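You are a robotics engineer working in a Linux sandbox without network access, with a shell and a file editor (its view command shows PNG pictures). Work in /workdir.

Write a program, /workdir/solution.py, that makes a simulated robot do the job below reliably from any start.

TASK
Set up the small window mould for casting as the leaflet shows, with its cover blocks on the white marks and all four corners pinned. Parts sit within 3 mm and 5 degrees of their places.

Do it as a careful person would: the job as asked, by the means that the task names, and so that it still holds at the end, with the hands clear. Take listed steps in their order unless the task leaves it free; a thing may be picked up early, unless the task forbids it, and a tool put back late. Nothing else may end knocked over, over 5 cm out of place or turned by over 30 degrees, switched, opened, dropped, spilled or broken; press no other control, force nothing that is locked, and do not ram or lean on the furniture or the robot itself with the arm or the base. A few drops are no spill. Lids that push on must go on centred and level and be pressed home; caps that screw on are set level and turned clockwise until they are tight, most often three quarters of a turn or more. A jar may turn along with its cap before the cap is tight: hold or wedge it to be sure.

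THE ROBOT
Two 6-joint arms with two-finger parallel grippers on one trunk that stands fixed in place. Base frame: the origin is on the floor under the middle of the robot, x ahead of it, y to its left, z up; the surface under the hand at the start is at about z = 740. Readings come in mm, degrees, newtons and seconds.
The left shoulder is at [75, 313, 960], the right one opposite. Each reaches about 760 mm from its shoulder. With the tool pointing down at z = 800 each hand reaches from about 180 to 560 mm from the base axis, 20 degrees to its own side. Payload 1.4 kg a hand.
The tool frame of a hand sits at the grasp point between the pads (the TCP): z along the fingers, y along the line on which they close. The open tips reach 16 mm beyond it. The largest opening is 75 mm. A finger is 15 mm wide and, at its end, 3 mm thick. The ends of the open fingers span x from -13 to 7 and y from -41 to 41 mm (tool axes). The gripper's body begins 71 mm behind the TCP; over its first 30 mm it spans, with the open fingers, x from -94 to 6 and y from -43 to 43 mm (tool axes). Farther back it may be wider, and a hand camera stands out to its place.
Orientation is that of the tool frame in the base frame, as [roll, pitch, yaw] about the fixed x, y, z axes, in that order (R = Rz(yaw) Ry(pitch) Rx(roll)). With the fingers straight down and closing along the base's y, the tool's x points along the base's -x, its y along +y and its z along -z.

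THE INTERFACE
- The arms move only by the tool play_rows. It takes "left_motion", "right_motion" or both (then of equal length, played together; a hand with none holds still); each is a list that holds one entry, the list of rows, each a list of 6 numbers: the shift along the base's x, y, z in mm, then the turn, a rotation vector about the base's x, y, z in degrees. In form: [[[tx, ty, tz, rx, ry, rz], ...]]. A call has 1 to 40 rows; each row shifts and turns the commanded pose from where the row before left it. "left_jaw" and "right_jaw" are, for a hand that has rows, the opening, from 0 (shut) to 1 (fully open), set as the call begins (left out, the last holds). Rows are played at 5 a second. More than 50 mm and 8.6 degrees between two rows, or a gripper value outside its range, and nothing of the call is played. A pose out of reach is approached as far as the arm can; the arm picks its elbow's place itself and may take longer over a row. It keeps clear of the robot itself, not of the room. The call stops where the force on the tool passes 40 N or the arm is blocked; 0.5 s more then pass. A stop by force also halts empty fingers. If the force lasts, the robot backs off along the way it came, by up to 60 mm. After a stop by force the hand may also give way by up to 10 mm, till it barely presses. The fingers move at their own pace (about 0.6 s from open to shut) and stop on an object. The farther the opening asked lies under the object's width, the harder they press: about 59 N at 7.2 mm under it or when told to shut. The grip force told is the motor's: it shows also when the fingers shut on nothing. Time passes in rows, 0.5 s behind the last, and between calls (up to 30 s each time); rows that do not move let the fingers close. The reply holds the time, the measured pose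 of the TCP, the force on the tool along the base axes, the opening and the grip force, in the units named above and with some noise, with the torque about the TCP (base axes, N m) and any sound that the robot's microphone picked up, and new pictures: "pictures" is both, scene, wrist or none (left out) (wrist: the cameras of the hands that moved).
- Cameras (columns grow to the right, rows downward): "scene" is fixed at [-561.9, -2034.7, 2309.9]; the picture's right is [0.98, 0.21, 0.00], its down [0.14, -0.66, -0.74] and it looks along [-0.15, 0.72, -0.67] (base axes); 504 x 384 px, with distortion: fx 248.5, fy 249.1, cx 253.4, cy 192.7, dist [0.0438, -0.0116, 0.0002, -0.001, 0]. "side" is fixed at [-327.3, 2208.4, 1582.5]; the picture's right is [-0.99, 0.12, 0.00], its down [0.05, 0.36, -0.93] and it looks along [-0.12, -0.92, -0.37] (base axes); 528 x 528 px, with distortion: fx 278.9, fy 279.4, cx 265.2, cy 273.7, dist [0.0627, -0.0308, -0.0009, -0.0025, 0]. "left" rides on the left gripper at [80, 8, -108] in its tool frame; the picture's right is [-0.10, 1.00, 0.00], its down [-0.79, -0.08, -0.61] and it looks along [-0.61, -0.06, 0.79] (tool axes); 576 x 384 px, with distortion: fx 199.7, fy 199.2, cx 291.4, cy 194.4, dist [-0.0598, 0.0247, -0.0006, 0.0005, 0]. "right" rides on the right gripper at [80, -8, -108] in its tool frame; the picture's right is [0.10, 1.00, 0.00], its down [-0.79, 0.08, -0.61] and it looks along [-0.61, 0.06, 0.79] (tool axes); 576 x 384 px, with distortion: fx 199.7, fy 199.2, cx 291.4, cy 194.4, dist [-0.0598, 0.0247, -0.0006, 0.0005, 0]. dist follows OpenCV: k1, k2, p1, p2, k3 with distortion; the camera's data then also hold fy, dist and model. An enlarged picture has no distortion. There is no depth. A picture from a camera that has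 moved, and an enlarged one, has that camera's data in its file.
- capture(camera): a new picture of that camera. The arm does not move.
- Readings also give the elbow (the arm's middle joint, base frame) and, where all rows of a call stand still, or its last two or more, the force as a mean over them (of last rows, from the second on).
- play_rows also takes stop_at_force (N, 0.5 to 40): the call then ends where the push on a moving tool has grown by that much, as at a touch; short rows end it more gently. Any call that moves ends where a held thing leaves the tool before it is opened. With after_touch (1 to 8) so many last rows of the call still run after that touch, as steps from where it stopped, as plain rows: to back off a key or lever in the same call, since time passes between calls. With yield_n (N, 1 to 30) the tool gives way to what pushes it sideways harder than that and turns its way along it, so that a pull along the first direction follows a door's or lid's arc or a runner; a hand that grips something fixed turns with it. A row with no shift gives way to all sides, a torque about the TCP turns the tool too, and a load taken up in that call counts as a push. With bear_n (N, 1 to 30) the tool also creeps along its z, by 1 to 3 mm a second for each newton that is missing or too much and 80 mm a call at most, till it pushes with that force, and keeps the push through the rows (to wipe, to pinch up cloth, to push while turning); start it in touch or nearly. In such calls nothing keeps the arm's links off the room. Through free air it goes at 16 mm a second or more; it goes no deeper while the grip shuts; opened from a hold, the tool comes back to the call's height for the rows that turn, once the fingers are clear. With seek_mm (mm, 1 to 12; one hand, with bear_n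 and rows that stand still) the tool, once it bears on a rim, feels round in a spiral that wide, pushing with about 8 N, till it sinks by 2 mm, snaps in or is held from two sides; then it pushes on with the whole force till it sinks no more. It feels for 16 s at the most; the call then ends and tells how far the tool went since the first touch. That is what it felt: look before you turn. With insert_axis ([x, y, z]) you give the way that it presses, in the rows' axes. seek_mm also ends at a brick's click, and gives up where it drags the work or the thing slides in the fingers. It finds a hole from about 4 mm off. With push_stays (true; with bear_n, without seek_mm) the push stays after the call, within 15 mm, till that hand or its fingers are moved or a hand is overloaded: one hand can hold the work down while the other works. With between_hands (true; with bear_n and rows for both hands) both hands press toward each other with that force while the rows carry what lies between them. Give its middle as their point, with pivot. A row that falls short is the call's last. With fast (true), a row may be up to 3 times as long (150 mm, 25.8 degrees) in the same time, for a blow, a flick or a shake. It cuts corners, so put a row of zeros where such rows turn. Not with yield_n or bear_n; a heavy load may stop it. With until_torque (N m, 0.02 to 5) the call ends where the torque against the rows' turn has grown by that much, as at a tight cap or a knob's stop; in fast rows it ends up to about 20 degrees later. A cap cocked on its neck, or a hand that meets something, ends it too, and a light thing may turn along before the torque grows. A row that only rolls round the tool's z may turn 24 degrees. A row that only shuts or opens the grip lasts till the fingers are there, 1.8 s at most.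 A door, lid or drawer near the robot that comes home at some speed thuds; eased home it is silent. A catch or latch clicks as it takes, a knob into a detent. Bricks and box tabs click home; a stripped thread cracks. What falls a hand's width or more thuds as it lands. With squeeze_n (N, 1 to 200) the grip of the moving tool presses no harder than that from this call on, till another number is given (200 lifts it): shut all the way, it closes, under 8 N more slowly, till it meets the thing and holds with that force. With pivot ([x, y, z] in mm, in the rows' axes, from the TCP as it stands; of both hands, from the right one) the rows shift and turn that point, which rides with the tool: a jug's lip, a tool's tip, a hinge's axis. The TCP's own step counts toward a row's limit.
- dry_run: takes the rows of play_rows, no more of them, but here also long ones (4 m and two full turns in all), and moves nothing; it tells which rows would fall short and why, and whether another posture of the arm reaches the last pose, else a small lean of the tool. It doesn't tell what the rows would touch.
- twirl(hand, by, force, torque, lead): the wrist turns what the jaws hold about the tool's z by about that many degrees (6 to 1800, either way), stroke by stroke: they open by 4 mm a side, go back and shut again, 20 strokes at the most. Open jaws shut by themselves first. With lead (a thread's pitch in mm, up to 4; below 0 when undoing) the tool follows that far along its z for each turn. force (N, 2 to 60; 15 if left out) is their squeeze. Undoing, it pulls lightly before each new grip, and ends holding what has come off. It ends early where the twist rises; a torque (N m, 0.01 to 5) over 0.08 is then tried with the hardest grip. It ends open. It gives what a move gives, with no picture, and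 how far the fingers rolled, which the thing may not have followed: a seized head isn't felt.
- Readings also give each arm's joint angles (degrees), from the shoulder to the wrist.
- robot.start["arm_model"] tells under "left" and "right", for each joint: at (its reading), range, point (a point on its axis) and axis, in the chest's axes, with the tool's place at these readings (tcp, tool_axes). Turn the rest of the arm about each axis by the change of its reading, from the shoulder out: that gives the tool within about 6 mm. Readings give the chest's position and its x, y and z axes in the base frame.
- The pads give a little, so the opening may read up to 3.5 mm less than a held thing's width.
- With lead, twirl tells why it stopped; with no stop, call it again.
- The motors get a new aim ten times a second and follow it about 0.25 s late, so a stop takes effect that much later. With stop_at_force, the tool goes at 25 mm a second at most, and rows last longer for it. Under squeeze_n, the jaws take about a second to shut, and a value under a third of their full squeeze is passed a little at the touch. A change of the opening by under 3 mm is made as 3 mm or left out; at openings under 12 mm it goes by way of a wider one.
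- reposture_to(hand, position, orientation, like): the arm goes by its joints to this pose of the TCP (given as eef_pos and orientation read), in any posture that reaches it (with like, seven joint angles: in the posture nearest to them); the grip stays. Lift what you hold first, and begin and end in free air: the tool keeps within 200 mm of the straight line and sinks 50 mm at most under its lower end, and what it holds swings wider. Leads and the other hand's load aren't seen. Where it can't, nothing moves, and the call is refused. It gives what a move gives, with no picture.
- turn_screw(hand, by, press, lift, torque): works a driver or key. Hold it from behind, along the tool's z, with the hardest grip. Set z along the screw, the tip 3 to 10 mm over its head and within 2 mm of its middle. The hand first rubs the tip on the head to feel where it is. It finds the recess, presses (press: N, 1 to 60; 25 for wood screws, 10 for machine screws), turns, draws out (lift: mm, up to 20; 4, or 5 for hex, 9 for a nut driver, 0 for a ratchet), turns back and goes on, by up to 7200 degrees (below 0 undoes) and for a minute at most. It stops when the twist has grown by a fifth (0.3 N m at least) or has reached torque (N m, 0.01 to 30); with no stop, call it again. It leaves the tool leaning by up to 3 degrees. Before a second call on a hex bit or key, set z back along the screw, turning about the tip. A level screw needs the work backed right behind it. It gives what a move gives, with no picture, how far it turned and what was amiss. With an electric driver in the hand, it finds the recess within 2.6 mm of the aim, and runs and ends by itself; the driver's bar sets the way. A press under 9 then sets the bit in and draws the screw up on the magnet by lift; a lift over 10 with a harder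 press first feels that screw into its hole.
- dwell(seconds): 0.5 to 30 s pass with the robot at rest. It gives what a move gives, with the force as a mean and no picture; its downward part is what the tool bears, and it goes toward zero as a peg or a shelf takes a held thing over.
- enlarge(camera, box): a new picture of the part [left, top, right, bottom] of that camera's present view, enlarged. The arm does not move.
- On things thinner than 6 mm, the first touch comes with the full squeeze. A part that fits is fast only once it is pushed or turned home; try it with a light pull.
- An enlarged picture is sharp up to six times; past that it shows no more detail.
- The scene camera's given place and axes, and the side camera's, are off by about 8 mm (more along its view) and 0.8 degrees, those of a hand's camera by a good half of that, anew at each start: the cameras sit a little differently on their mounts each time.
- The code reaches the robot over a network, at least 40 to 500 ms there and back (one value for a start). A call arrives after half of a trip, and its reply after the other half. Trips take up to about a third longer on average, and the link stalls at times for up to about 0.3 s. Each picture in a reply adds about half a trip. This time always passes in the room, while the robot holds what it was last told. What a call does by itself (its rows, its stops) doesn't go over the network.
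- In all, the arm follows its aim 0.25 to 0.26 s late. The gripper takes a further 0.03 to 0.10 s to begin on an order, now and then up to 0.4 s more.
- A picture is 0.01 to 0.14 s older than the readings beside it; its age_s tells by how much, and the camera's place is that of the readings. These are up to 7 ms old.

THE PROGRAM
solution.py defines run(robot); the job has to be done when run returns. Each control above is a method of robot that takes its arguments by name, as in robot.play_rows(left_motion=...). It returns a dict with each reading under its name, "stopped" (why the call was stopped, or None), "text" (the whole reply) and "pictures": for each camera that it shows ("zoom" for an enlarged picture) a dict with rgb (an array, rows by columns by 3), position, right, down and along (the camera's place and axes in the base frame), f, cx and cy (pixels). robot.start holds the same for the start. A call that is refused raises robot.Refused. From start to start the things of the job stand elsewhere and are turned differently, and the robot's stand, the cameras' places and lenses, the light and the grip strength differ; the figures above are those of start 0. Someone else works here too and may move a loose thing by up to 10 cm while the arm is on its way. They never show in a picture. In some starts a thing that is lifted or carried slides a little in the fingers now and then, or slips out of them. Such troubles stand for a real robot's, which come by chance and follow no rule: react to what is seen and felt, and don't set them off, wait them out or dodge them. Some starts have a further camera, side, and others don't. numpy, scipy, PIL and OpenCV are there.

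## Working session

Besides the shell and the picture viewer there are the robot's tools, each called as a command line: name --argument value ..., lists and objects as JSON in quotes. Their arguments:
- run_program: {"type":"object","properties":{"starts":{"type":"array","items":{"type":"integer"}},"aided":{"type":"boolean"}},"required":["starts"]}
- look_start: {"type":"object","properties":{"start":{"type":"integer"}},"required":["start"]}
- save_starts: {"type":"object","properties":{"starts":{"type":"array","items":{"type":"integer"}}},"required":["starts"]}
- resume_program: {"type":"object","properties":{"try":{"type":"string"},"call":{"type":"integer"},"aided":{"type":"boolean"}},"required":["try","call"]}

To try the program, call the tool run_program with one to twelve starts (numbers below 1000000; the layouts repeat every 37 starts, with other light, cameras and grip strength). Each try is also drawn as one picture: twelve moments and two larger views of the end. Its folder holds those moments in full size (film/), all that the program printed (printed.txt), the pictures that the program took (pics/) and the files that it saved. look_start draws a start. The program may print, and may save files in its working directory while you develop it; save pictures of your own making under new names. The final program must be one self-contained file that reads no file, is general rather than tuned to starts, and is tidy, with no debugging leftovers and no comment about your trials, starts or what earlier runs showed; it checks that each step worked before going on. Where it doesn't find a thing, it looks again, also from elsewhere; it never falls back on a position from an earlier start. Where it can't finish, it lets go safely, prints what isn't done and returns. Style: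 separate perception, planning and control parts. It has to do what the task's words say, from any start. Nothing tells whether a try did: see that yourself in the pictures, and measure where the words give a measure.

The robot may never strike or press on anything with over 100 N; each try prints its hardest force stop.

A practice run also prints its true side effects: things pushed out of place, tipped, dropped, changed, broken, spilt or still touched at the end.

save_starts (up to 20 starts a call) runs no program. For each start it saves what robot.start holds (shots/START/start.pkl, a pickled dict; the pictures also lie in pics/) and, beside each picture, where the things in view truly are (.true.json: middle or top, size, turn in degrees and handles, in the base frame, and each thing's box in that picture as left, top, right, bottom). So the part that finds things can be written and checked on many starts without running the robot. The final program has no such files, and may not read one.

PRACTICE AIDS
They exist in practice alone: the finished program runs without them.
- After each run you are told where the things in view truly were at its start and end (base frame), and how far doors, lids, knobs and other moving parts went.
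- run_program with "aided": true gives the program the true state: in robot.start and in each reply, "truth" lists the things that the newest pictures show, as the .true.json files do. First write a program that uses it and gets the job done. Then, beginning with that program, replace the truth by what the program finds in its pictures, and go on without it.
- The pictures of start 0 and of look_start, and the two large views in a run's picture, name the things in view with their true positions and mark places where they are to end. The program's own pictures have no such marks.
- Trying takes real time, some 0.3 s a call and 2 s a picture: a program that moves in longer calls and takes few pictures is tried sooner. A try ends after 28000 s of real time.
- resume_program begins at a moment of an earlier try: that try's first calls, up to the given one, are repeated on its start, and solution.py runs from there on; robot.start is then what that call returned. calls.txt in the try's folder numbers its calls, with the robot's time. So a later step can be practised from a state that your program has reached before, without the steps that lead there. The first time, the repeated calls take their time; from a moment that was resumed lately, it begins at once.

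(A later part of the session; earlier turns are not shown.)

```bash
cd /workdir; cat src/j_control.py; cat dev/hooks.py; cat dev/xres.py; cat dev/res.sh
```

```text
# ============================================================================ control: one hand

class Trouble(Exception):
    """A step did not go as planned."""


class Hand:
    """Moves one arm and takes its pictures. Poses are true ones in the world; q are joint readings.

    The joints stick, so slow moves carry a dither that is just strong enough to free them.
    """

    DITHER, DITHER_PER_TORQUE = np.array([0.55, 0.35, -0.62, 0.46, 0.5, 0.38]), np.array([0, 0.095, 0, 0, 0, 0])
    STIFFNESS = np.array([1.4, 1.4, 1.4, 0.17, 0.17, 0.17])
    FULL_OPENING = 75.0

    def __init__(self, robot, side):
        self.robot, self.side = robot, side
        self.held, self.grip, self.held_width, self.nudge, self.wood = None, None, 0.0, np.eye(4), []
        self._read(robot.start)
        self.model = ArmModel(side, inv(self.reading) @ camera_pose(robot.start['pictures'][side]))
        self.aim, self.bias, self.adrift = self.reading, np.zeros(6), True

    def _read(self, reply):
        turn = Rotation.from_euler('xyz', reply[self.side + '_orientation'], degrees=True)
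        self.reading = frame(turn.as_matrix(), reply[self.side + '_eef_pos'])
        self.q, self.opening = backward(self.side, self.reading), reply[self.side + '_opening']
        self.posture = [float(angle) for angle in reply[self.side + '_joint angles']]
        self._place_held()
        return reply

    def _call(self, control, **arguments):
        try:
            return self._read(getattr(self.robot, control)(**arguments))
        except self.robot.Refused as refusal:
            self.aim, self.adrift = self.reading, True
            raise Trouble(f'the {self.side} arm refused: {refusal}') from None

    def _place_held(self):
        if self.held:
            self.held.pose = self.tool @ self.grip

    @property
    def weight(self):
        return 9.81 * self.held.kind.kg if self.held else 0.0

    def load(self, q, push=0.0):
        """The joint torques from what is held, while it or else the fingertips bear down on something with `push` N."""
        force = self.weight - np.asarray(push, float)[..., None]
        if not force.any():
            return np.zeros(q.shape)
        place = FLANGE @ sided(self.side, self.grip @ shift(*self.held.kind.centre) if self.held else shift(z=15))
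        return force * gravity_torques(q, [(5, 1 / 9.81, place[:3, 3])])

    def tools(self, q, push=0.0):
        """Tool poses for joint readings; nudge is what the last picture added to the arm's model."""
        return self.nudge @ self.model.tool(q, self.load(q, push))

    @property
    def tool(self):
        return self.tools(self.q)

    def believe(self, camera):
        """Takes the camera to be at this pose, for as long as the hand stays near."""
        self.nudge = camera @ inv(self.tool @ self.model.seat) @ self.nudge
        self._place_held()

    def joints(self, poses, push=0.0):
        poses = inv(self.nudge) @ poses
        qs = self.model.joints(poses)
        load = self.load(qs, push)
        return self.model.joints(poses, load) if load.any() else qs

    def _play(self, aims):
        """Sends the arm through joint aims, one row each, or several where a step is too long for a row."""
        rows = []
        for pose in forward(self.side, aims):
            for part in way(self.aim, pose, pace=34) if norm(step(self.aim, pose) * (1, 1, 1, 6, 6, 6)) > 48 else [pose]:
                row = step(self.aim, part).round(1)
                self.aim = stepped(self.aim, row)
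                rows.append(row.tolist())
        for first in range(0, len(rows), 40):
            reply = self._call('play_rows', **{self.side + '_motion': [rows[first:first + 40]]})
            stopped = reply['stopped'] or ('out of reach' in reply['text'] and 'it does not get any farther')
            if stopped or (self.held and not self.still_holds()):
                self.aim, self.bias, self.adrift = self.reading, np.zeros(6), True
                raise Trouble(f'the {self.side} arm stopped: ' + (stopped or 'its fingers are empty'))

    def _aims(self, qs, push=0.0):
        return qs + self.bias - self.load(qs, push) / self.STIFFNESS

    def _dithered(self, aims, strength, rest):
        """The aims, with `rest` more rows at the last, shaken by a dither that dies away at the end."""
        aims = np.vstack([aims, np.tile(aims[-1], (rest, 1))])
        strength = np.r_[strength * np.ones(len(aims) - rest), np.linspace(1.2, 0.8, rest - 2), 0.45, 0]
        torques = np.abs(gravity_torques(aims, LINK_MASSES) + self.load(aims))
        beat = (-1.0) ** np.arange(len(aims)) * strength
        return aims + beat[:, None] * (self.DITHER + self.DITHER_PER_TORQUE * torques)

    def resync(self):
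        """Gives the arm, in free air, an absolute pose to hold, so that later rows add up from a known place."""
        aim = forward(self.side, self._aims(self.q))
        place, turn = aim[:3, 3].round(1), Rotation.from_matrix(aim[:3, :3]).as_euler('xyz', degrees=True).round(1)
        self._call('reposture_to', hand=self.side, position=place.tolist(), orientation=turn.tolist(), like=self.posture)
        self.aim, self.adrift = frame(Rotation.from_euler('xyz', turn, degrees=True).as_matrix(), place), False

    def travel(self, qs, gaps, rest=3):
        """Follows a route, the slower the less room there is."""
        aims = np.vstack([backward(self.side, self.aim), self._aims(qs[1:])])
        sizes = stride(forward(self.side, aims), aims) + 1e-3
        pace = np.interp(np.minimum(gaps[1:], gaps[:-1]), (8, 15, 25), (4, 8, 22 if self.held else 32))
        way = np.cumsum(sizes) - sizes / 2
        pace = np.minimum(pace, 7 + 0.4 * np.minimum(way, sizes.sum() - way))
        pace = (pace + 0.4 * np.abs(way[:, None] - way)).min(1)
        clock = np.r_[0, np.cumsum(sizes / pace)]
        ticks = np.linspace(0, clock[-1], int(clock[-1]) + 2)[1:]
        rows = np.stack([np.interp(ticks, clock, column) for column in aims.T], 1)
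        self._play(self._dithered(rows, np.interp(np.interp(ticks, clock[1:], pace), (8, 12), (1.1, 0)), rest))

    def glide(self, poses, push=0.0, rest=8, dither=1.2):
        """A slow move with one row for each pose."""
        qs = self.joints(poses, push)
        if slack(qs).min() < 0.5:
            raise Trouble(f'a pose is out of the {self.side} arm\'s reach')
        self._play(self._dithered(self._aims(qs, push), dither, rest))

    def settle(self, pose, tolerance=0.9, tries=5):
        """Comes to rest at a pose close by, in free air. Returns what is left of the way there."""
        for attempt in range(tries):
            self.glide(pose[None], rest=13)
            self.bias = np.clip(self.bias + (self.joints(pose) - self.q) * (0.8 if attempt == 0 else 0.5), -1.5, 1.5)
            miss = step(self.tool, pose)
            if norm(miss[:3] * (1, 1, 0.6)) < tolerance and norm(miss[3:]) < tolerance / 2:
                break
        return miss

    def _stand_still(self, **options):
        return self._call('play_rows', **{self.side + '_motion': [[[0.0] * 6] * 2]}, **options)

    def set_jaw(self, width, squeeze=200):
        self._stand_still(squeeze_n=squeeze, **{self.side + '_jaw': min(width / self.FULL_OPENING, 1.0)})

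    def close_on(self, thing, grasp):
        """Shuts the fingers. Tells whether they stand as they would on the thing, which then counts as held."""
        self.set_jaw(0, thing.kind.squeeze)
        if max(grasp.width * (0.55 if grasp.rough else 1) - 3.8, 1.0) < self.opening < grasp.width + 1.5 + 3 * grasp.rough:
            self.held, self.grip, self.held_width = thing, inv(grasp.tool), self.opening
            self._place_held()
        return self.held is not None

    def still_holds(self):
        return self.opening > 0.4 * self.held_width

    def shoot(self, focus=()):
        """A Shot from here, with an enlarged picture of each group of points in focus."""
        pictures = [self._stand_still(pictures='wrist')['pictures'][self.side]]
        camera, view = self.tool @ self.model.seat, View(pictures[0])
        size = np.array([view.width, view.height])
        for points in focus:
            local = carry(inv(camera), points)
            pixels = view.project(local[view.shows(local)])
            if len(pixels):
                half = size / 2 * max(((np.ptp(pixels, axis=0) + 30) / size).max(), 0.22)
                middle = np.clip((pixels.min(0) + pixels.max(0)) / 2, half, size - half)
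                if half[0] < 0.36 * size[0]:
                    corners = np.r_[middle - half, middle + half].round().astype(int).tolist()
                    pictures.append(self.robot.enlarge(camera=self.side, box=corners)['pictures']['zoom'])
        return Shot(pictures, camera, self.model.camera_spread(self.q), self.model.seat, self.opening)

import pickle,contextlib,time,traceback,sys
cv2.setNumThreads(1); np.set_printoptions(precision=1,suppress=True,linewidth=200)
WALL=collections.Counter(); DATA=[]; JOB=[None]; SPY=[None]; WORLD=[None]
TN={'cover block':'cover block','ribbed rod':'ribbed rod','grille bar':'short grille bar','core frame':'core frame','long wall':'long mould wall','short wall':'short mould wall','corner pin':'corner pin','bar rest':'bar rest','pin block':'pin block'}
def pack(p): return {k:(cv2.imencode('.jpg',np.ascontiguousarray(v[:,:,::-1]),[1,97])[1] if k=='rgb' else v) for k,v in p.items()}
class Spy:
    def __init__(s,r): s.r=r; s.start=r.start; s.Refused=r.Refused; s.n=0; s.t=0; s.pics=[]; s.truth=r.start.get('truth'); s.world(s.truth)
    def world(s,truth):
        for t in truth or []:
            if t['name']=='mould pallet' and WORLD[0] is None: WORLD[0]=inv(flat(*t['centre'][:2],745,wrap(t['yaw']+90,180)))
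    def __getattr__(s,name):
        def call(**k):
            w=time.time(); out=getattr(s.r,name)(**k); key=name+'P'*bool(k.get('pictures')); WALL[key]+=time.time()-w; WALL['n'+key]+=1; s.n+=1; s.t=out.get('t',s.t)
            if out.get('stopped'): print('STOP',s.n,out['stopped'])
            for l in out['text'].split('\n'):
                if 'out of reach' in l or 'short by' in l: print('SHORTROW',s.n,l[:400],[(h,out[h+'_eef_pos'],out[h+'_joint angles']) for h in SIDES if l.startswith(h)])
            snd=[l for l in out['text'].split('\n') if 'sound' in l.lower() or 'heard' in l.lower()]
            if snd: print('SOUND',s.n,snd)
            if k.get('pictures'): s.pics=[]; s.truth=out.get('truth'); s.world(s.truth)
            s.pics+=list((out.get('pictures') or {}).values()); s.last=out
            return out
        return call
def terr(thing):
    T=[t for t in SPY[0].truth or [] if t['name']==TN.get(thing.kind.name)]
    if not T or WORLD[0] is None: return ''
    c=carry(thing.pose,(thing.kind.shape.corners.min(0)+thing.kind.shape.corners.max(0))/2)
    t=min(T,key=lambda t:norm(carry(WORLD[0],t['centre'])-c)); return f" err{c-carry(WORLD[0],t['centre'])} yaw{wrap(yaw_of(thing.pose)-t['yaw']-yaw_of(WORLD[0]),180):.0f} tilt{t['tilt']}"
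def state(): return [(t.kind.name,t.pose,t.goal is not None) for t in JOB[0].things]
def hook(owner,name):
    def deco(f):
        old=getattr(owner,name) if owner else globals()[name]
        new=lambda *a,**k: f(old,*a,**k)
        setattr(owner,name,new) if owner else globals().__setitem__(name,new)
    return deco
@hook(Hand,'shoot')
def _(old,self,focus=()):
    shot=old(self,focus); shot.n=self.robot.n
    shot.rec=dict(n=self.robot.n,side=self.side,q=self.q,opening=self.opening,pics=[pack(p) for p in self.robot.pics],truth=self.robot.truth,camera0=shot.camera,cov0=shot.cov,seat=self.model.seat,
                  held=self.held and (self.held.kind.name,self.grip),things=state(),measures=[])
    DATA.append(shot.rec); return shot
CALLS=[]
@hook(Hand,'_read')
def _(old,self,reply):
    out=old(self,reply)
    if hasattr(self,'aim'): CALLS.append(dict(n=self.robot.n,side=self.side,by=[f.name for f in traceback.extract_stack(limit=9) if f.name not in('_','<lambda>')],q=self.q,aim=backward(self.side,self.aim),bias=self.bias,load=self.load(self.q),tool=self.tool,force=reply[self.side+'_wrist_force'],opening=self.opening))
    return out
ROUTES=[]
@hook(Hand,'travel')
def _(old,self,qs,gaps,rest=3): ROUTES.append(dict(n=self.robot.n,side=self.side,tools=self.tools(qs).astype(np.float32),gaps=gaps,held=self.held and self.held.kind.name)); return old(self,qs,gaps,rest)
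@hook(Scout,'__init__')
def _(old,self,robot): JOB[0]=self; old(self,robot)
@hook(Scout,'look')
def _(old,self,hand,focus=()):
    shot=old(self,hand,focus); shot.rec.update(camera=shot.camera,cov=shot.cov,fixed=shot.fixed,hands=[(p,m) for _,p,m in shot.hands],things=state())
    if self.is_bare: print(f'    look {shot.n} {hand.side[0]} '+(f"fix{untwist(inv(shot.rec['camera0'])@shot.camera)}" if shot.fixed else 'free'))
    return shot
@hook(None,'measure')
def _(old,shot,thing,things,cov,starts=None):
    before,c0=thing.pose,thing.centre; cam=shot.camera; scov=shot.cov; fit,cov2=old(shot,thing,things,cov,starts)
    shot.rec['measures'].append(dict(index=things.index(thing),before=before,after=thing.pose,cov=cov,starts=starts,camera=cam,camera2=shot.camera,scov=scov))
    print(f'      measure n{fit.count} sup{fit.support:.2f} sc{fit.score:.0f} d{np.r_[thing.centre-c0,step(before,thing.pose)[3:]]} sig{np.sqrt(np.diag(cov2))[:3]} cam{carry(shot.camera@inv(cam),c0)-c0}'+terr(thing)); return fit,cov2
@hook(Hand,'settle')
def _(old,self,*a,**k):
    n=self.robot.n; miss=old(self,*a,**k); print(f'    settle {self.robot.n} x{self.robot.n-n} {miss}'); return miss
@hook(None,'find_things')
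def _(old,chart,kind,things,count,fallen=False,phantoms=()):
    F=old(chart,kind,things,count,fallen,phantoms)
    print(f'  stock {kind.name}',[(*t.centre[:2].round(),*np.round(t.dev,2)) for t in F].__repr__().replace('np.float64','').replace('np.float32',''),'FALLEN' if fallen else '' if len(F)>=count else 'SHORT'); return F
@hook(Scout,'identify')
def _(old,self,thing):
    try: old(self,thing)
    except Missing: print(f'  IDENT {SPY[0].n} no {thing.kind.name} at {thing.centre.round()}'); raise
    print(f'  IDENT {SPY[0].n} {thing.kind.name} at {thing.centre.round()} z-axis {thing.pose[:3,2]}'+terr(thing))
@hook(Worker,'carry_out')
def _(old,self,m):
    f=lambda P:f"{carry(P,m.thing.kind.centre)[:2].round()} lean{180-lean_of(P@m.grasp.tool):.0f}"
    print(f'MOVE {SPY[0].n} {m.thing.kind.name} {m.hand.side} risk{m.risk:.1f} {f(m.start)} -> {f(m.end)} '+('goal' if m.goal is not None else 'handover' if m.onward else 'stage')+f' grip{carry(inv(m.grasp.tool),m.thing.kind.centre)} askew{int(m.grasp.rough)}'); old(self,m)
    m=m.onward or m
    print(f'  CHECK {SPY[0].n} off {m.thing.centre-carry(m.end,m.thing.kind.centre)}',np.array(m.thing.misfit(m.end)))
@hook(Worker,'pick')
def _(old,self,m): old(self,m); print(f'  picked {SPY[0].n} opening {m.hand.opening}')
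@hook(Worker,'lower')
def _(old,self,hand,tools,press):
    ok=old(self,hand,tools,press); print(f'  lower {SPY[0].n} {ok} {step(tools[-1],hand.tools(hand.q,hand.weight if press else 0))}'); return ok
@hook(Job,'judge')
def _(old,self,thing,goal,strict):
    ok=old(self,thing,goal,strict)
    if not ok and not self.move or self.move and self.move.thing is not thing: print(f'REVIEW {SPY[0].n} {thing.kind.name} {ok} {thing.centre-carry(goal,thing.kind.centre)}',np.array(thing.misfit(goal)))
    return ok
KINDS={k.name:k for k in STEPS+(RACK,PIN_BLOCK,MOULD,TRUNK,BENCH_BACK)}
def freeze(J):
    gi=lambda t,g:None if g is None else [x is g for x in t.kind.goals].index(True)
    return dict(n=SPY[0].n,world=WORLD[0],things=[(t.kind.name,t.pose,gi(t,t.goal),gi(t,t.bound_for)) for t in J.things],bare=J.is_bare and J.is_bare.args,
        lost=[(t.kind.name,t.pose) for t in J.lost],doubtful=[J.things.index(t) for t in J.doubtful if t in J.things],
        hands=[{**{k:v for k,v in h.__dict__.items() if k not in('robot','model','held')},'model':dict(h.model.__dict__,sightings=list(h.model.sightings)),'held':h.held and J.things.index(h.held)} for h in J.hands],
        rest={k:v for k,v in J.__dict__.items() if k in('rng','floor')})
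def thaw(S,robot):
    J=Job.__new__(Job); J.__dict__.update(S['rest']); JOB[0]=J; WORLD[0]=S['world']; J.things=[]; J.hands=[]; J.robot=robot
    for n,P,g,*b in S['things']:
        t=Thing(KINDS[n],P); t.goal,t.bound_for=(None if x is None else t.kind.goals[x] for x in (g,(b or [None])[0])); J.things.append(t)
    J.trunk,J.mould=J.things[:2]; J.is_bare=S['bare'] and functools.partial(look_up,*S['bare'])
    J.planner,J.move,J.setbacks,J.phantoms=Planner(J),None,collections.Counter(),[]; J.lost=[Thing(KINDS[n],P) for n,P in S.get('lost',[])]; J.doubtful=[J.things[i] for i in S.get('doubtful',[])]
    for d in S['hands']:
        h=Hand.__new__(Hand); h.__dict__.update(d); h.robot=robot; h.model=ArmModel.__new__(ArmModel); h.model.__dict__.update(d['model']); h.held=d['held'] and J.things[d['held']]; J.hands.append(h)
    return J
@hook(Job,'review')
def _(old,self):
    pickle.dump(freeze(self),open(f'state{SPY[0].n:04d}.pkl','wb')); print(f'STATE {SPY[0].n} cpu {time.process_time():.0f}')
    if sum(self.setbacks.values())>DEV_SETBACKS or SPY[0].n>DEV_CALLS: raise RuntimeError('dev limit')
    return old(self)
@hook(Job,'free_hands')
def _(old,self):
    if any(h.held or h.adrift for h in self.hands): print('RECOVER',SPY[0].n,[(h.held and h.held.kind.name,h.adrift,h.opening) for h in self.hands])
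    old(self)
DEV_SETBACKS=12; DEV_CALLS=1900
_run=run; PROFILE=False
def run(robot):
    import cProfile; prof=cProfile.Profile(time.process_time) if PROFILE else cProfile.Profile(); PROFILE and prof.enable()
    t0=time.process_time(); spy=SPY[0]=Spy(robot)
    with open('log.txt','w',buffering=1) as f, contextlib.redirect_stdout(f):
        try: (globals().get('experiment') or _run)(spy)
        except Exception as e: print('EXC',repr(e),[f'{x.name}:{x.lineno}' for x in traceback.extract_tb(e.__traceback__) if x.name not in('_','<lambda>')])
        finally:
            J=JOB[0]; print('calls',spy.n,'t',spy.t,'cpu',round(time.process_time()-t0),'placed',sum(t.goal is not None for t in J.things))
            prof.disable(); prof.dump_stats('prof.out'); print('wall',{k:round(v) for k,v in WALL.items()})
            pickle.dump(freeze(J),open('last.pkl','wb'))
            pickle.dump(dict(shots=DATA,calls=CALLS,routes=ROUTES,models={h.side:h.model.__dict__ for h in J.hands},things=state(),world=WORLD[0]),open('data.pkl','wb'))
    print(''.join(open('log.txt').readlines()[-3:]))
def experiment(robot):
    S=pickle.load(open('/workdir/runs/035_start3/state0075.pkl','rb')); robot.n=S['n']; J=thaw(S,robot)
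    hand=J.hands[1]; J.take_turn(hand)
    for place,yaw,lean in (((92,100,50),35,36),((250,-200,50),10,30),((100,-300,60),0,0),((320,-250,40),0,50)):
        T=frame(tool_turn(yaw,lean),place)
        J.go(hand,hand.joints(T)); print('POSE',place,hand.q,hand.bias)
        for k in range(4):
            hand.settle(T,tries=1); a=hand.joints(T)-hand.q
            hand._stand_still(); b=hand.joints(T)-hand.q
            hand._stand_still(); print('  ',np.round(a,2).tolist(),np.round(b,2).tolist(),np.round(hand.joints(T)-hand.q,2).tolist(),np.round(hand.bias,2).tolist())
#!/bin/bash
# res.sh RUN CALL : builds a solution that goes on from the saved state
printf "def experiment(robot):\n    S=pickle.load(open('/workdir/runs/$1/state%04d.pkl','rb')); robot.n=S['n']; finish(thaw(S,robot))\n" $2 > dev/xres.py
python dev/mk.py dev/hooks.py dev/xres.py
```

```bash
cd /workdir; cat dev/lib.py; cat dev/mk.py; cat src/k_scout.py
```

```text
import glob,os,pickle,json,time,sys
_root=os.path.dirname(os.path.dirname(os.path.abspath(__file__)))
for _f in sorted(glob.glob(_root+'/src/*.py')): exec(compile(open(_f).read(),_f,'exec'))
np.set_printoptions(precision=2,suppress=True,linewidth=170)
def loadpic(f):
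    d=json.load(open(f.replace('.png','.json')))
    for k in ('position','right','down','along'): d[k]=np.array(d[k])
    d['rgb']=cv2.imread(f)[:,:,::-1].copy()
    return d
def given(p):
    U,_,V=np.linalg.svd(np.c_[p['right'],p['down'],p['along']]); return frame(U@V,p['position'])
def save(f,rgb): cv2.imwrite(f,np.ascontiguousarray(rgb[:,:,::-1]))
def overlay(view,sights,x,k=1,w=None):
    im=cv2.resize(view.rgb,None,fx=k,fy=k,interpolation=cv2.INTER_CUBIC); n=0
    for s in sights:
        if s.view is not view: continue
        if not s.choose(x): continue
        s.slopes(x,np.eye(7))
        st,ex=s.scan(4); good=(st*np.exp(-.5*(ex/.7)**2)).max(1)>.3
        for u,g in zip(s.pixels,good):
            a,b=np.rint((u+.5)*k-.5).astype(int); im[b:b+(2 if k>1 else 1),a:a+(2 if k>1 else 1)]=(0,255,0) if g else (255,0,0)
    return im
def grid(ims,cols,f='pics/mont.png'):
    ims=list(ims)
    while len(ims)%cols: ims.append(ims[0]*0)
    save(f,np.vstack([np.hstack(ims[i:i+cols]) for i in range(0,len(ims),cols)]))
def fit_geometry(builder,P,fixed,obs,widths=(2.5,2,1.5,1,1,.8),prior=1.5,blockers=lambda o:[],verbose=True):
    """obs: list of dict(views=[View], rel=pose in camera)."""
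    P=dict(P); names=[k for k in P if k not in fixed]
    for width in widths:
        B=Shape(*builder(P)); V0=B.corners; dV=[]
        for k in names:
            Q=dict(P);Q[k]+=.01; dV.append((corners_of(*builder(Q))-V0)/.01)
        dV=np.array(dV); dP=dV[:,B.ends[:,0]]*(1-B.fraction)[None,:,None]+dV[:,B.ends[:,1]]*B.fraction[None,:,None]
        H=np.eye(len(names))/prior**2; g=np.zeros(len(names)); keep=[]; sup=[]; rs=[]
        for o in obs:
            Js=[];Ks=[];ws=[];ms=[]
            for v in o['views']:
                s=Sight(v,B,lambda x:o['rel']@twist(x),blockers(o))
                if not s.choose(np.zeros(6)): continue
                J=np.stack([s.offsets(.001*c)/.001 for c in np.eye(6)],1)
                K=np.stack([((v.project(carry(o['rel'],B.points[s.index]+.01*d[s.index]))-s.pixels)*s.normal).sum(1)/.01 for d in dP],1)
                st,ex=s.scan(int(3*width)+2); w=st*np.exp(-.5*(ex/width)**2); k=w.argmax(1); r=np.arange(len(k))
                Js.append(J);Ks.append(K);ws.append(w[r,k]);ms.append(np.clip(ex[r,k],-20,20))
            if not Js: continue
            J,K,w,m=np.vstack(Js),np.vstack(Ks),np.hstack(ws),np.hstack(ms)
            A=inv(J.T@(J*w[:,None])+np.eye(6)*.1); Bm=J.T@(K*w[:,None]); b=J.T@(w*m)
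            H+=K.T@(K*w[:,None])-Bm.T@A@Bm; g+=K.T@(w*m)-Bm.T@A@b; keep.append((o,A,Bm,b)); sup.append(np.mean(w>.3)); rs.append(np.sqrt((w*m*m).sum()/w.sum()))
        d=np.linalg.solve(H,g)*1.3
        for k,x in zip(names,d): P[k]+=x
        for o,A,Bm,b in keep: o['rel']=o['rel']@twist(A@(b*1.3-Bm@d))
        if verbose: print('w',width,'sup',np.mean(sup).round(3),'rms',np.mean(rs).round(3),'maxstep',np.abs(d).max().round(2))
    sg=np.sqrt(np.diag(inv(H)))
    print(', '.join(f'{k}={P[k]:.2f}'+(f'(±{s:.2f})' if s>.1 else '') for k,s in zip(names,sg)))
    return P
def survey(s):
    D=pickle.load(open(f'runs/010_start{s}/data.pkl','rb'))
    for d in D:
        for p in d['pics']: p['rgb']=cv2.imdecode(p['rgb'],1)
    return D
SURVEYED=[0,1,3,5,8,10,12,15,16,20,30,34]
def loadrun(f):
    D=pickle.load(open(f,'rb'))
    for d in D:
        for p in d['pics']: p['rgb']=cv2.imdecode(p['rgb'],1)
    return D

def corners_of(S,O=(),bores=()): return np.vstack(list(S)+list(O)+[ring(x,y,z,r) for _,x,y,*e,r in bores for z in e])
def loaddata(f):
    D=pickle.load(open(f+'/data.pkl','rb'))
    for d in D['shots']:
        for p in d['pics']: p['rgb']=cv2.imdecode(p['rgb'],1)
    return D
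def reshot(d,camera=None):
    return Shot(d['pics'],d.get('camera',d['camera0']) if camera is None else camera,d.get('cov',d['cov0']),d['seat'],d['opening'])
def triangulate(rays):
    A=sum(np.eye(3)-np.outer(d,d) for o,d in rays); b=sum((np.eye(3)-np.outer(d,d))@o for o,d in rays); return np.linalg.solve(A,b)
def truth_of(D):
    out={}
    for d in D['shots']:
        for t in d['truth'] or []: out[t['name'],tuple(np.round(t['centre'][:2]))]=t
    return list(out.values())
NAMES={'cover block':BLOCK,'ribbed rod':ROD,'short grille bar':BAR,'core frame':FRAME,'long mould wall':LONG_WALL,'short mould wall':SHORT_WALL,'corner pin':PIN,'bar rest':RACK,'pin block':PIN_BLOCK}
def models_of(D):
    out={}
    for h,m in D['models'].items(): out[h]=ArmModel(h,np.eye(4)); out[h].__dict__.update(m)
    return out
def true_things(D):
    T=truth_of(D); b=[t for t in T if t['name']=='mould pallet']; out=[]
    if b: W=inv(flat(*b[0]['centre'][:2],745,b[0]['yaw']+90))
    else:
        p=np.mean([inv(m.stand)[:2,3] for m in models_of(D).values()],0); W=inv(flat(*(np.round((p-(20,0))/50)*50+(30,0)),745))
    for t in T:
        k=NAMES.get(t['name'])
        if k is None: continue
        x,y,z=t['centre']; a=t['yaw']
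        if k is PIN: P=flat(x,y,z,a+270)@frame(rot('y',90))@shift(0,0,-23) if t['tilt']>45 else flat(x,y,z-23,a)
        elif k in(ROD,BAR): P=flat(x,y,z,a)
        elif k is RACK: P=flat(x,y,740,a+90)
        else: P=flat(x,y,740,a)@shift(0,{LONG_WALL:-13.5,SHORT_WALL:-13}.get(k,0),0)
        out.append(Thing(k,W@P))
    return W,out
RUNS={0:'runs/022_start0',**{s:f'runs/023_start{s}' for s in range(2,13)}}
def shots_of(D):
    Ms=models_of(D); out=[]
    for d in D['shots']:
        sh=reshot(d,d['camera'] if d.get('fixed') else Ms[d['side']].camera(d['q'])); sh.n=d['n']; sh.side=d['side']
        if not d.get('fixed'): sh.cov=Ms[d['side']].camera_spread(d['q'])
        out.append(sh)
    return out

KINDS={k.name:k for k in STEPS+(RACK,PIN_BLOCK,MOULD,TRUNK,BENCH_BACK)}
def load2(f):
    D=pickle.load(open(f+'/data.pkl','rb')); return {d['n']:d for d in D['shots']},D
def shot2(d):
    pics=[dict(p,rgb=cv2.imdecode(p['rgb'],1)[:,:,::-1]) for p in d['pics']]
    sh=Shot(pics,d.get('camera',d['camera0']),d.get('cov',d['cov0']),d['seat'],d['opening']); sh.n=d['n']
    if 'hands' in d: sh.hands=[(s,p,m) for s,(p,m) in zip([PALM,FINGERS[1],FINGERS[-1]]*2,d['hands'])]
    things=[Thing(KINDS[n],P) for n,P,g in d['things']]
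    for t,(n,P,g) in zip(things,d['things']): t.goal=P if g else None
    return sh,things
def show_measure(d,k=-1,which='after'):
    sh,things=shot2(d); ims=[]
    if not d['measures']: return [v.rgb for v in sh.views]
    m=d['measures'][k]; t=things[m['index']]; t.pose=m[which]; sh.camera=m['camera2' if which=='after' else 'camera']
    S=sh.sights(t.kind.shape,lambda x:inv(sh.camera)@t.pose,sh.blockers(things,t),gap=3)
    for v in sh.views:
        im=overlay(v,S,np.zeros(7)).copy(); im=cv2.resize(im,(576,384)); cv2.putText(im,str(d['n']),(5,20),0,.7,(255,255,0),2); ims.append(im)
    return ims
def show_all(d,k=0,scale=1):
    sh,things=shot2(d); v=sh.views[k]
    S=[s for t in things if t.kind not in(TRUNK,BENCH_BACK) for s in sh.sights(t.kind.shape,lambda x,t=t:inv(sh.camera)@t.pose,sh.blockers(things,t),gap=3)]
    return overlay(v,S,np.zeros(7),scale).copy()
def load_state(run,n):
    src=open(_root+'/dev/hooks.py').read(); env=dict(globals(),JOB=[None],WORLD=[None])
    exec(src[src.index('def thaw'):src.index("@hook(Job,'review')")],env)
    return env['thaw'](pickle.load(open(f'{_root}/runs/{run}/'+(f'state{n:04d}.pkl' if n else 'last.pkl'),'rb')),None)
# builds solution.py = src (+ dev add-ons given as arguments)
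import sys,glob
src=''.join(open(f).read() for f in sorted(glob.glob('src/*.py')))
for f in sys.argv[1:]: src+='\n'+open(f).read()
compile(src,'solution.py','exec'); open('solution.py','w').write(src); print('built',src.count('\n'),'lines')

# ============================================================================ the job: getting about and looking

class Missing(Trouble):
    """A thing is not where it was thought to be."""

    def __init__(self, thing):
        super().__init__(f'a {thing.kind.name} is not where it was')
        self.thing = thing


class Scout:
    """Keeps the picture of the room, moves the hands through it and looks around."""

    ABOVE_ALL = 75.0

    def __init__(self, robot):
        self.hands = [Hand(robot, side) for side in SIDES]
        self.rng = np.random.default_rng(0)
        self.trunk, self.mould, self.is_bare = Thing(TRUNK, np.eye(4)), None, None
        self.things, self.phantoms, self.floor = [self.trunk], [], self.ABOVE_ALL
        self.set_world(flat(400, 50, 745))

    def set_world(self, origin):
        for hand in self.hands:
            hand.model.robot_place = inv(origin) @ hand.model.robot_place
        self.trunk.pose = inv(origin) @ self.trunk.pose

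    @property
    def screens(self):
        return [(TRUNK.shape, self.trunk.pose, 8)]

    def other(self, hand):
        return self.hands[hand is self.hands[0]]

    def room(self, hand, skip=None, others_q=None):
        """What the hand has to keep clear of, with the other arm where it is or at the given joint readings."""
        other = self.other(hand)
        boxes = [(t.pose, t.kind.boxes) for t in self.things if t not in (hand.held, skip)]
        return Room(boxes + arm_boxes(other.model, other.q if others_q is None else others_q), self.floor)

    def balls(self, hand):
        balls = hand_balls(hand.opening)
        return np.vstack([balls, held_balls(hand.held.kind, hand.grip)]) if hand.held else balls

    def go(self, hand, goal, rest=3):
        """Takes the hand, with what it holds, to the goal's joint readings."""
        hand.nudge = np.eye(4)
        if np.abs(goal - hand.q).max() > 0.3:
            route = plan_route(hand, self.room(hand), self.balls(hand), goal, self.rng)
            if route is None:
                raise Trouble(f'the {hand.side} hand finds no free way')
            hand.travel(*route, rest=rest)

    def park(self, hand):
        if np.abs(hand.q - PARKED).max() > 6:
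            self.go(hand, PARKED)

    def take_turn(self, hand):
        """Makes way for this hand."""
        self.park(self.other(hand))
        hand.nudge = np.eye(4)

    def look(self, hand, focus=()):
        """A Shot; if it shows the mould, the camera's place is measured on it and the arm's model learns."""
        shot, other = hand.shoot(focus), self.other(hand)
        shot.add_hand(inv(shot.camera) @ other.tool, other.opening)
        shot.fixed = fix_camera(shot, self.things)
        if shot.fixed:
            hand.model.learn(hand.q, hand.load(hand.q), shot.camera, shot.cov)
            hand.believe(shot.camera)
        return shot

    def start_up(self):
        """Finds the mould, calibrates both arms on it and takes stock of the bench."""
        for hand in self.hands:
            hand.resync()
            hand.set_jaw(4)
        shots = {}
        for hand in self.hands:
            self.take_turn(hand)
            self.meet_mould(hand)
            shots[hand] = list(self.calibrate(hand))[2:]
        (read_a, true_a), (read_b, true_b) = (hand.model.anchor() for hand in self.hands)
        turn = rot('z', np.degrees(np.arctan2(*(true_b - true_a)[1::-1]) - np.arctan2(*(read_b - read_a)[1::-1])))
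        self.trunk.pose = frame(turn, (true_a + true_b - turn @ (read_a + read_b)) / 2)
        chart = self.survey(shots)
        for kind in (LONG_WALL, SHORT_WALL, FRAME, PIN_BLOCK, RACK, BAR, ROD, PIN, BLOCK):
            self.things += find_things(chart, kind, self.things, self.missing(kind))
        self.floor, self.is_bare = TABLE, chart.bareness()

    def meet_mould(self, hand):
        """Finds the mould with a camera whose place is still known only roughly."""
        middle = np.array([(x, y, 0.0) for x in (-60, 0, 60) for y in (-80, 0, 80)])
        room = self.room(hand)
        for attempt in range(8):
            poses = viewpoints(hand, room, middle * (1 + attempt / 3), (330, 420), self.rng, 60 + 500 // (1 + attempt) ** 2, 60)
            worth = view_worth(poses @ hand.model.seat, middle * 1.8, self.screens).sum(1)
            self.go(hand, hand.joints(poses[np.argmax(worth + 3 * -poses[:, 2, 2])]))
            shot = hand.shoot()
            pose = find_mould(shot)
            if pose is not None:
                if self.mould is None:
                    self.set_world(flat(*pose[:2, 3], 0, yaw_of(pose)))
                    self.mould = Thing(MOULD, np.eye(4))
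                    self.things += [self.mould, Thing(BENCH_BACK, np.eye(4))]
                return hand.model.learn(hand.q, 0.0, inv(pose) @ shot.camera, np.diag([0.5, 0.5, 0.5, 0.15, 0.15, 0.15]) ** 2)
        raise Trouble('the mould is nowhere to be seen')

    def calibrate(self, hand, views=9):
        """Looks at the mould from the postures about which the arm's model is the least sure."""
        for _ in range(2 * views):
            done = len(hand.model.sightings)
            if done >= views:
                return
            poses = viewpoints(hand, self.room(hand), MOULD_FEATURES, (200, 380), self.rng, 500, 50 if done < 4 else 25)
            poses = poses[np.argsort(-view_worth(poses @ hand.model.seat, MOULD_FEATURES, self.screens).sum(1).clip(0, 4.5), kind='stable')[:25]]
            qs = hand.joints(poses)
            unsure = np.array([np.sqrt(np.diag(hand.model.camera_spread(q)) @ (1, 1, 1, 9, 9, 9)) for q in qs])
            self.go(hand, qs[np.argmin(np.abs(unsure - 14))])
            shot = self.look(hand)
            if shot.fixed:
                yield shot
        if len(hand.model.sightings) < 5:
            raise Trouble(f'the {hand.side} camera does not make out the mould')

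    def best_view(self, hand, cells, wanted, taken, screens):
        """(worth, pose) of the viewpoint that shows the most of the wanted cells, away from the cameras taken so far."""
        targets = cells[self.rng.choice(len(cells), 200, p=wanted / wanted.sum())]
        poses = viewpoints(hand, self.room(hand), targets, (260, 400), self.rng, 400)
        if not len(poses):
            return 0.0, None
        cameras, share = poses @ hand.model.seat, 1 / (1 + np.abs(hand.joints(poses) - hand.q).max(1) / 400)
        for camera in taken:
            share *= np.minimum(0.5 + norm(cameras[:, :3, 3] - camera[:3, 3], axis=1) / 300, 1)
        best = np.argsort(-share * (view_worth(cameras, cells, self.screens) @ wanted))[:60 if screens else 1]
        worth = share[best] * (view_worth(cameras[best], cells, self.screens + screens) @ wanted)
        return worth.max(), poses[best[np.argmax(worth)]]

    def sweep(self, hand, cells, wanted, views, enough=3.0):
        """Shots that cover the wanted cells; what they show is struck off."""
        self.take_turn(hand)
        screens, taken = [(t.kind.shape, t.pose, 0) for t in self.things if t.goal is not None and t.kind in (LONG_WALL, SHORT_WALL)], []
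        for _ in range(views):
            worth, pose = self.best_view(hand, cells, wanted, taken, screens)
            if worth < enough:
                return
            self.go(hand, hand.joints(pose))
            shot = self.look(hand)
            taken.append(shot.camera)
            wanted *= 1 - 0.8 * view_worth(shot.camera[None], cells, self.screens)[0] * shot.shows(cells, self.things)
            yield shot

    def paint(self, hand, shots):
        """Tells the shots what the bench's wood looks like to this hand's camera."""
        hand.wood += [tones for tones in (wood_tones(shot, self.things) for shot in shots) if tones is not None]
        for shot in shots:
            shot.wood = np.median(hand.wood, axis=0)
        return shots

    def surface(self):
        """Places all over the bench, just above whatever is known to be there."""
        return np.c_[BENCH[:, :2], ground_map(self.things)(BENCH[:, :2]) + 6]

    def survey(self, earlier, cells=OFF_MOULD):
        """A Chart of these cells of the bench, from new shots and each hand's earlier ones."""
        shots = []
        for hand, side in zip(self.hands[::-1], (-1, 1)):
            wanted = (side * BENCH[:, 1] > -40) * cells * 1.0
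            shots += self.paint(hand, earlier.get(hand, []) + list(self.sweep(hand, self.surface(), wanted, 8)))
        return Chart(shots, self.trunk)

    def all_of(self, kind):
        return [thing for thing in self.things if thing.kind is kind]

    def open_goals(self, kind):
        return [goal for goal in kind.goals if not any(thing.goal is goal for thing in self.things)]

    def missing(self, kind):
        return max(len(kind.goals), 1) - len(self.all_of(kind))

    def nearest_hands(self, place):
        return sorted(self.hands, key=lambda hand: norm(place - hand.model.anchor()[1]))

    def look_at(self, hand, thing, cov=None, distances=(230, 350), least=20.0):
        """A Shot with close-ups of the thing's features, from where the hand sees them best; None if it can't.

        Views across the direction in which the thing's place is known worst, by its covariance, are preferred.
        """
        other, room = self.other(hand), self.room(hand)
        poses = viewpoints(hand, room, thing.centre[None], distances, self.rng, 1200, least)
        if other.held:
            side = np.sign(hand.model.anchor()[1][1] - other.model.anchor()[1][1])
            nearest = (side * carry(other.tool, [(0, 0, 0), (-44, 0, -166)])[:, 1]).max()
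            poses = poses[side * poses[:, 1, 3] > nearest + 130]
        if not len(poses):
            return None
        poses = poses[:150]
        cameras, groups = poses @ hand.model.seat, [group[::len(group) // 4 + 1] for group in thing.features]
        screens = self.screens + [(shape, other.tool, 8) for shape in (PALM, *FINGERS.values())]
        near = [(t.kind.shape, t.pose, -0.5) for t in self.things if t is self.mould
                or (t is not thing and t.kind in (FRAME, LONG_WALL, SHORT_WALL) and distances_between(t, thing).min() < 30)]
        shown = np.array([view_worth(cameras, group, screens + near).mean(1) for group in groups])
        worth = shown.min(0) + shown.mean(0) + 0.5 * view_worth(cameras, MOULD_FEATURES, screens).mean(1)
        if cov is not None:
            worth *= 1.3 - (unit(cameras[:, :3, 3] - thing.centre) @ np.linalg.eigh(cov[:3, :3])[1][:, -1]) ** 2
        self.go(hand, hand.joints(poses[np.argmax(worth / (1 + np.abs(hand.joints(poses) - hand.q).max(1) / 600))]))
        return self.look(hand, thing.features)

    def sight(self, shot, thing, cov, starts=None, least=0.45):
        """Measures the thing in a shot, as far as that shows it. Returns its covariance.

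        The thing counts as missing unless the `least` share of its edges is found.
        """
        if shot is None or shot.shows(carry(thing.pose, thing.kind.outline), self.things, thing).mean() < 0.06:
            return cov
        before = thing.pose, shot.camera
        fit, cov = measure(shot, thing, self.things, cov, starts)
        if fit.support < least - 0.1 * thing.kind.shape.endless:
            thing.pose, shot.camera = before
            raise Missing(thing)
        return cov

    def identify(self, thing):
        """Makes sure, by close looks, that a thing which may have tumbled is there, and how it lies."""
        cov, looks = loose_spread(thing), 0
        for hand in self.nearest_hands(thing.centre):
            self.take_turn(hand)
            for _ in range(2 - looks):
                shot = self.look_at(hand, thing, cov)
                if shot:
                    wide = cov + 0.1 * loose_spread(thing)
                    cov, looks = self.sight(shot, thing, wide, tumbled_poses(thing), least=0.55), looks + 1
            if looks == 2:
                return

    def recover(self, chart, kind):
        """Takes up the missing things of a kind that the chart shows, however they lie. Tells whether there were any."""
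        known = len(self.things)
        for thing in find_things(chart, kind, self.things, self.missing(kind) + 2, fallen=True, phantoms=self.phantoms):
            if self.missing(kind):
                with contextlib.suppress(Missing):
                    self.things.append(thing)
                    self.identify(thing)
                    if is_possible(thing, self.things[:-1], strict=False):
                        continue
                self.phantoms.append(self.things.pop())
        return len(self.things) > known

    def search_near(self, last):
        """Looks for a thing around the place where it was last."""
        kind, place, shots = last.kind, last.centre[:2], []
        near = norm(BENCH[:, :2] - place, axis=1) < 110 + kind.radius
        for hand in self.nearest_hands(last.centre) if near.any() else ():
            fresh = self.paint(hand, list(self.sweep(hand, self.surface()[near], np.ones(near.sum()), 4, enough=1.0)))
            shots += fresh
            if fresh and self.recover(Chart(shots, self.trunk, place - 150 - kind.radius, place + 150 + kind.radius), kind):
                return
```

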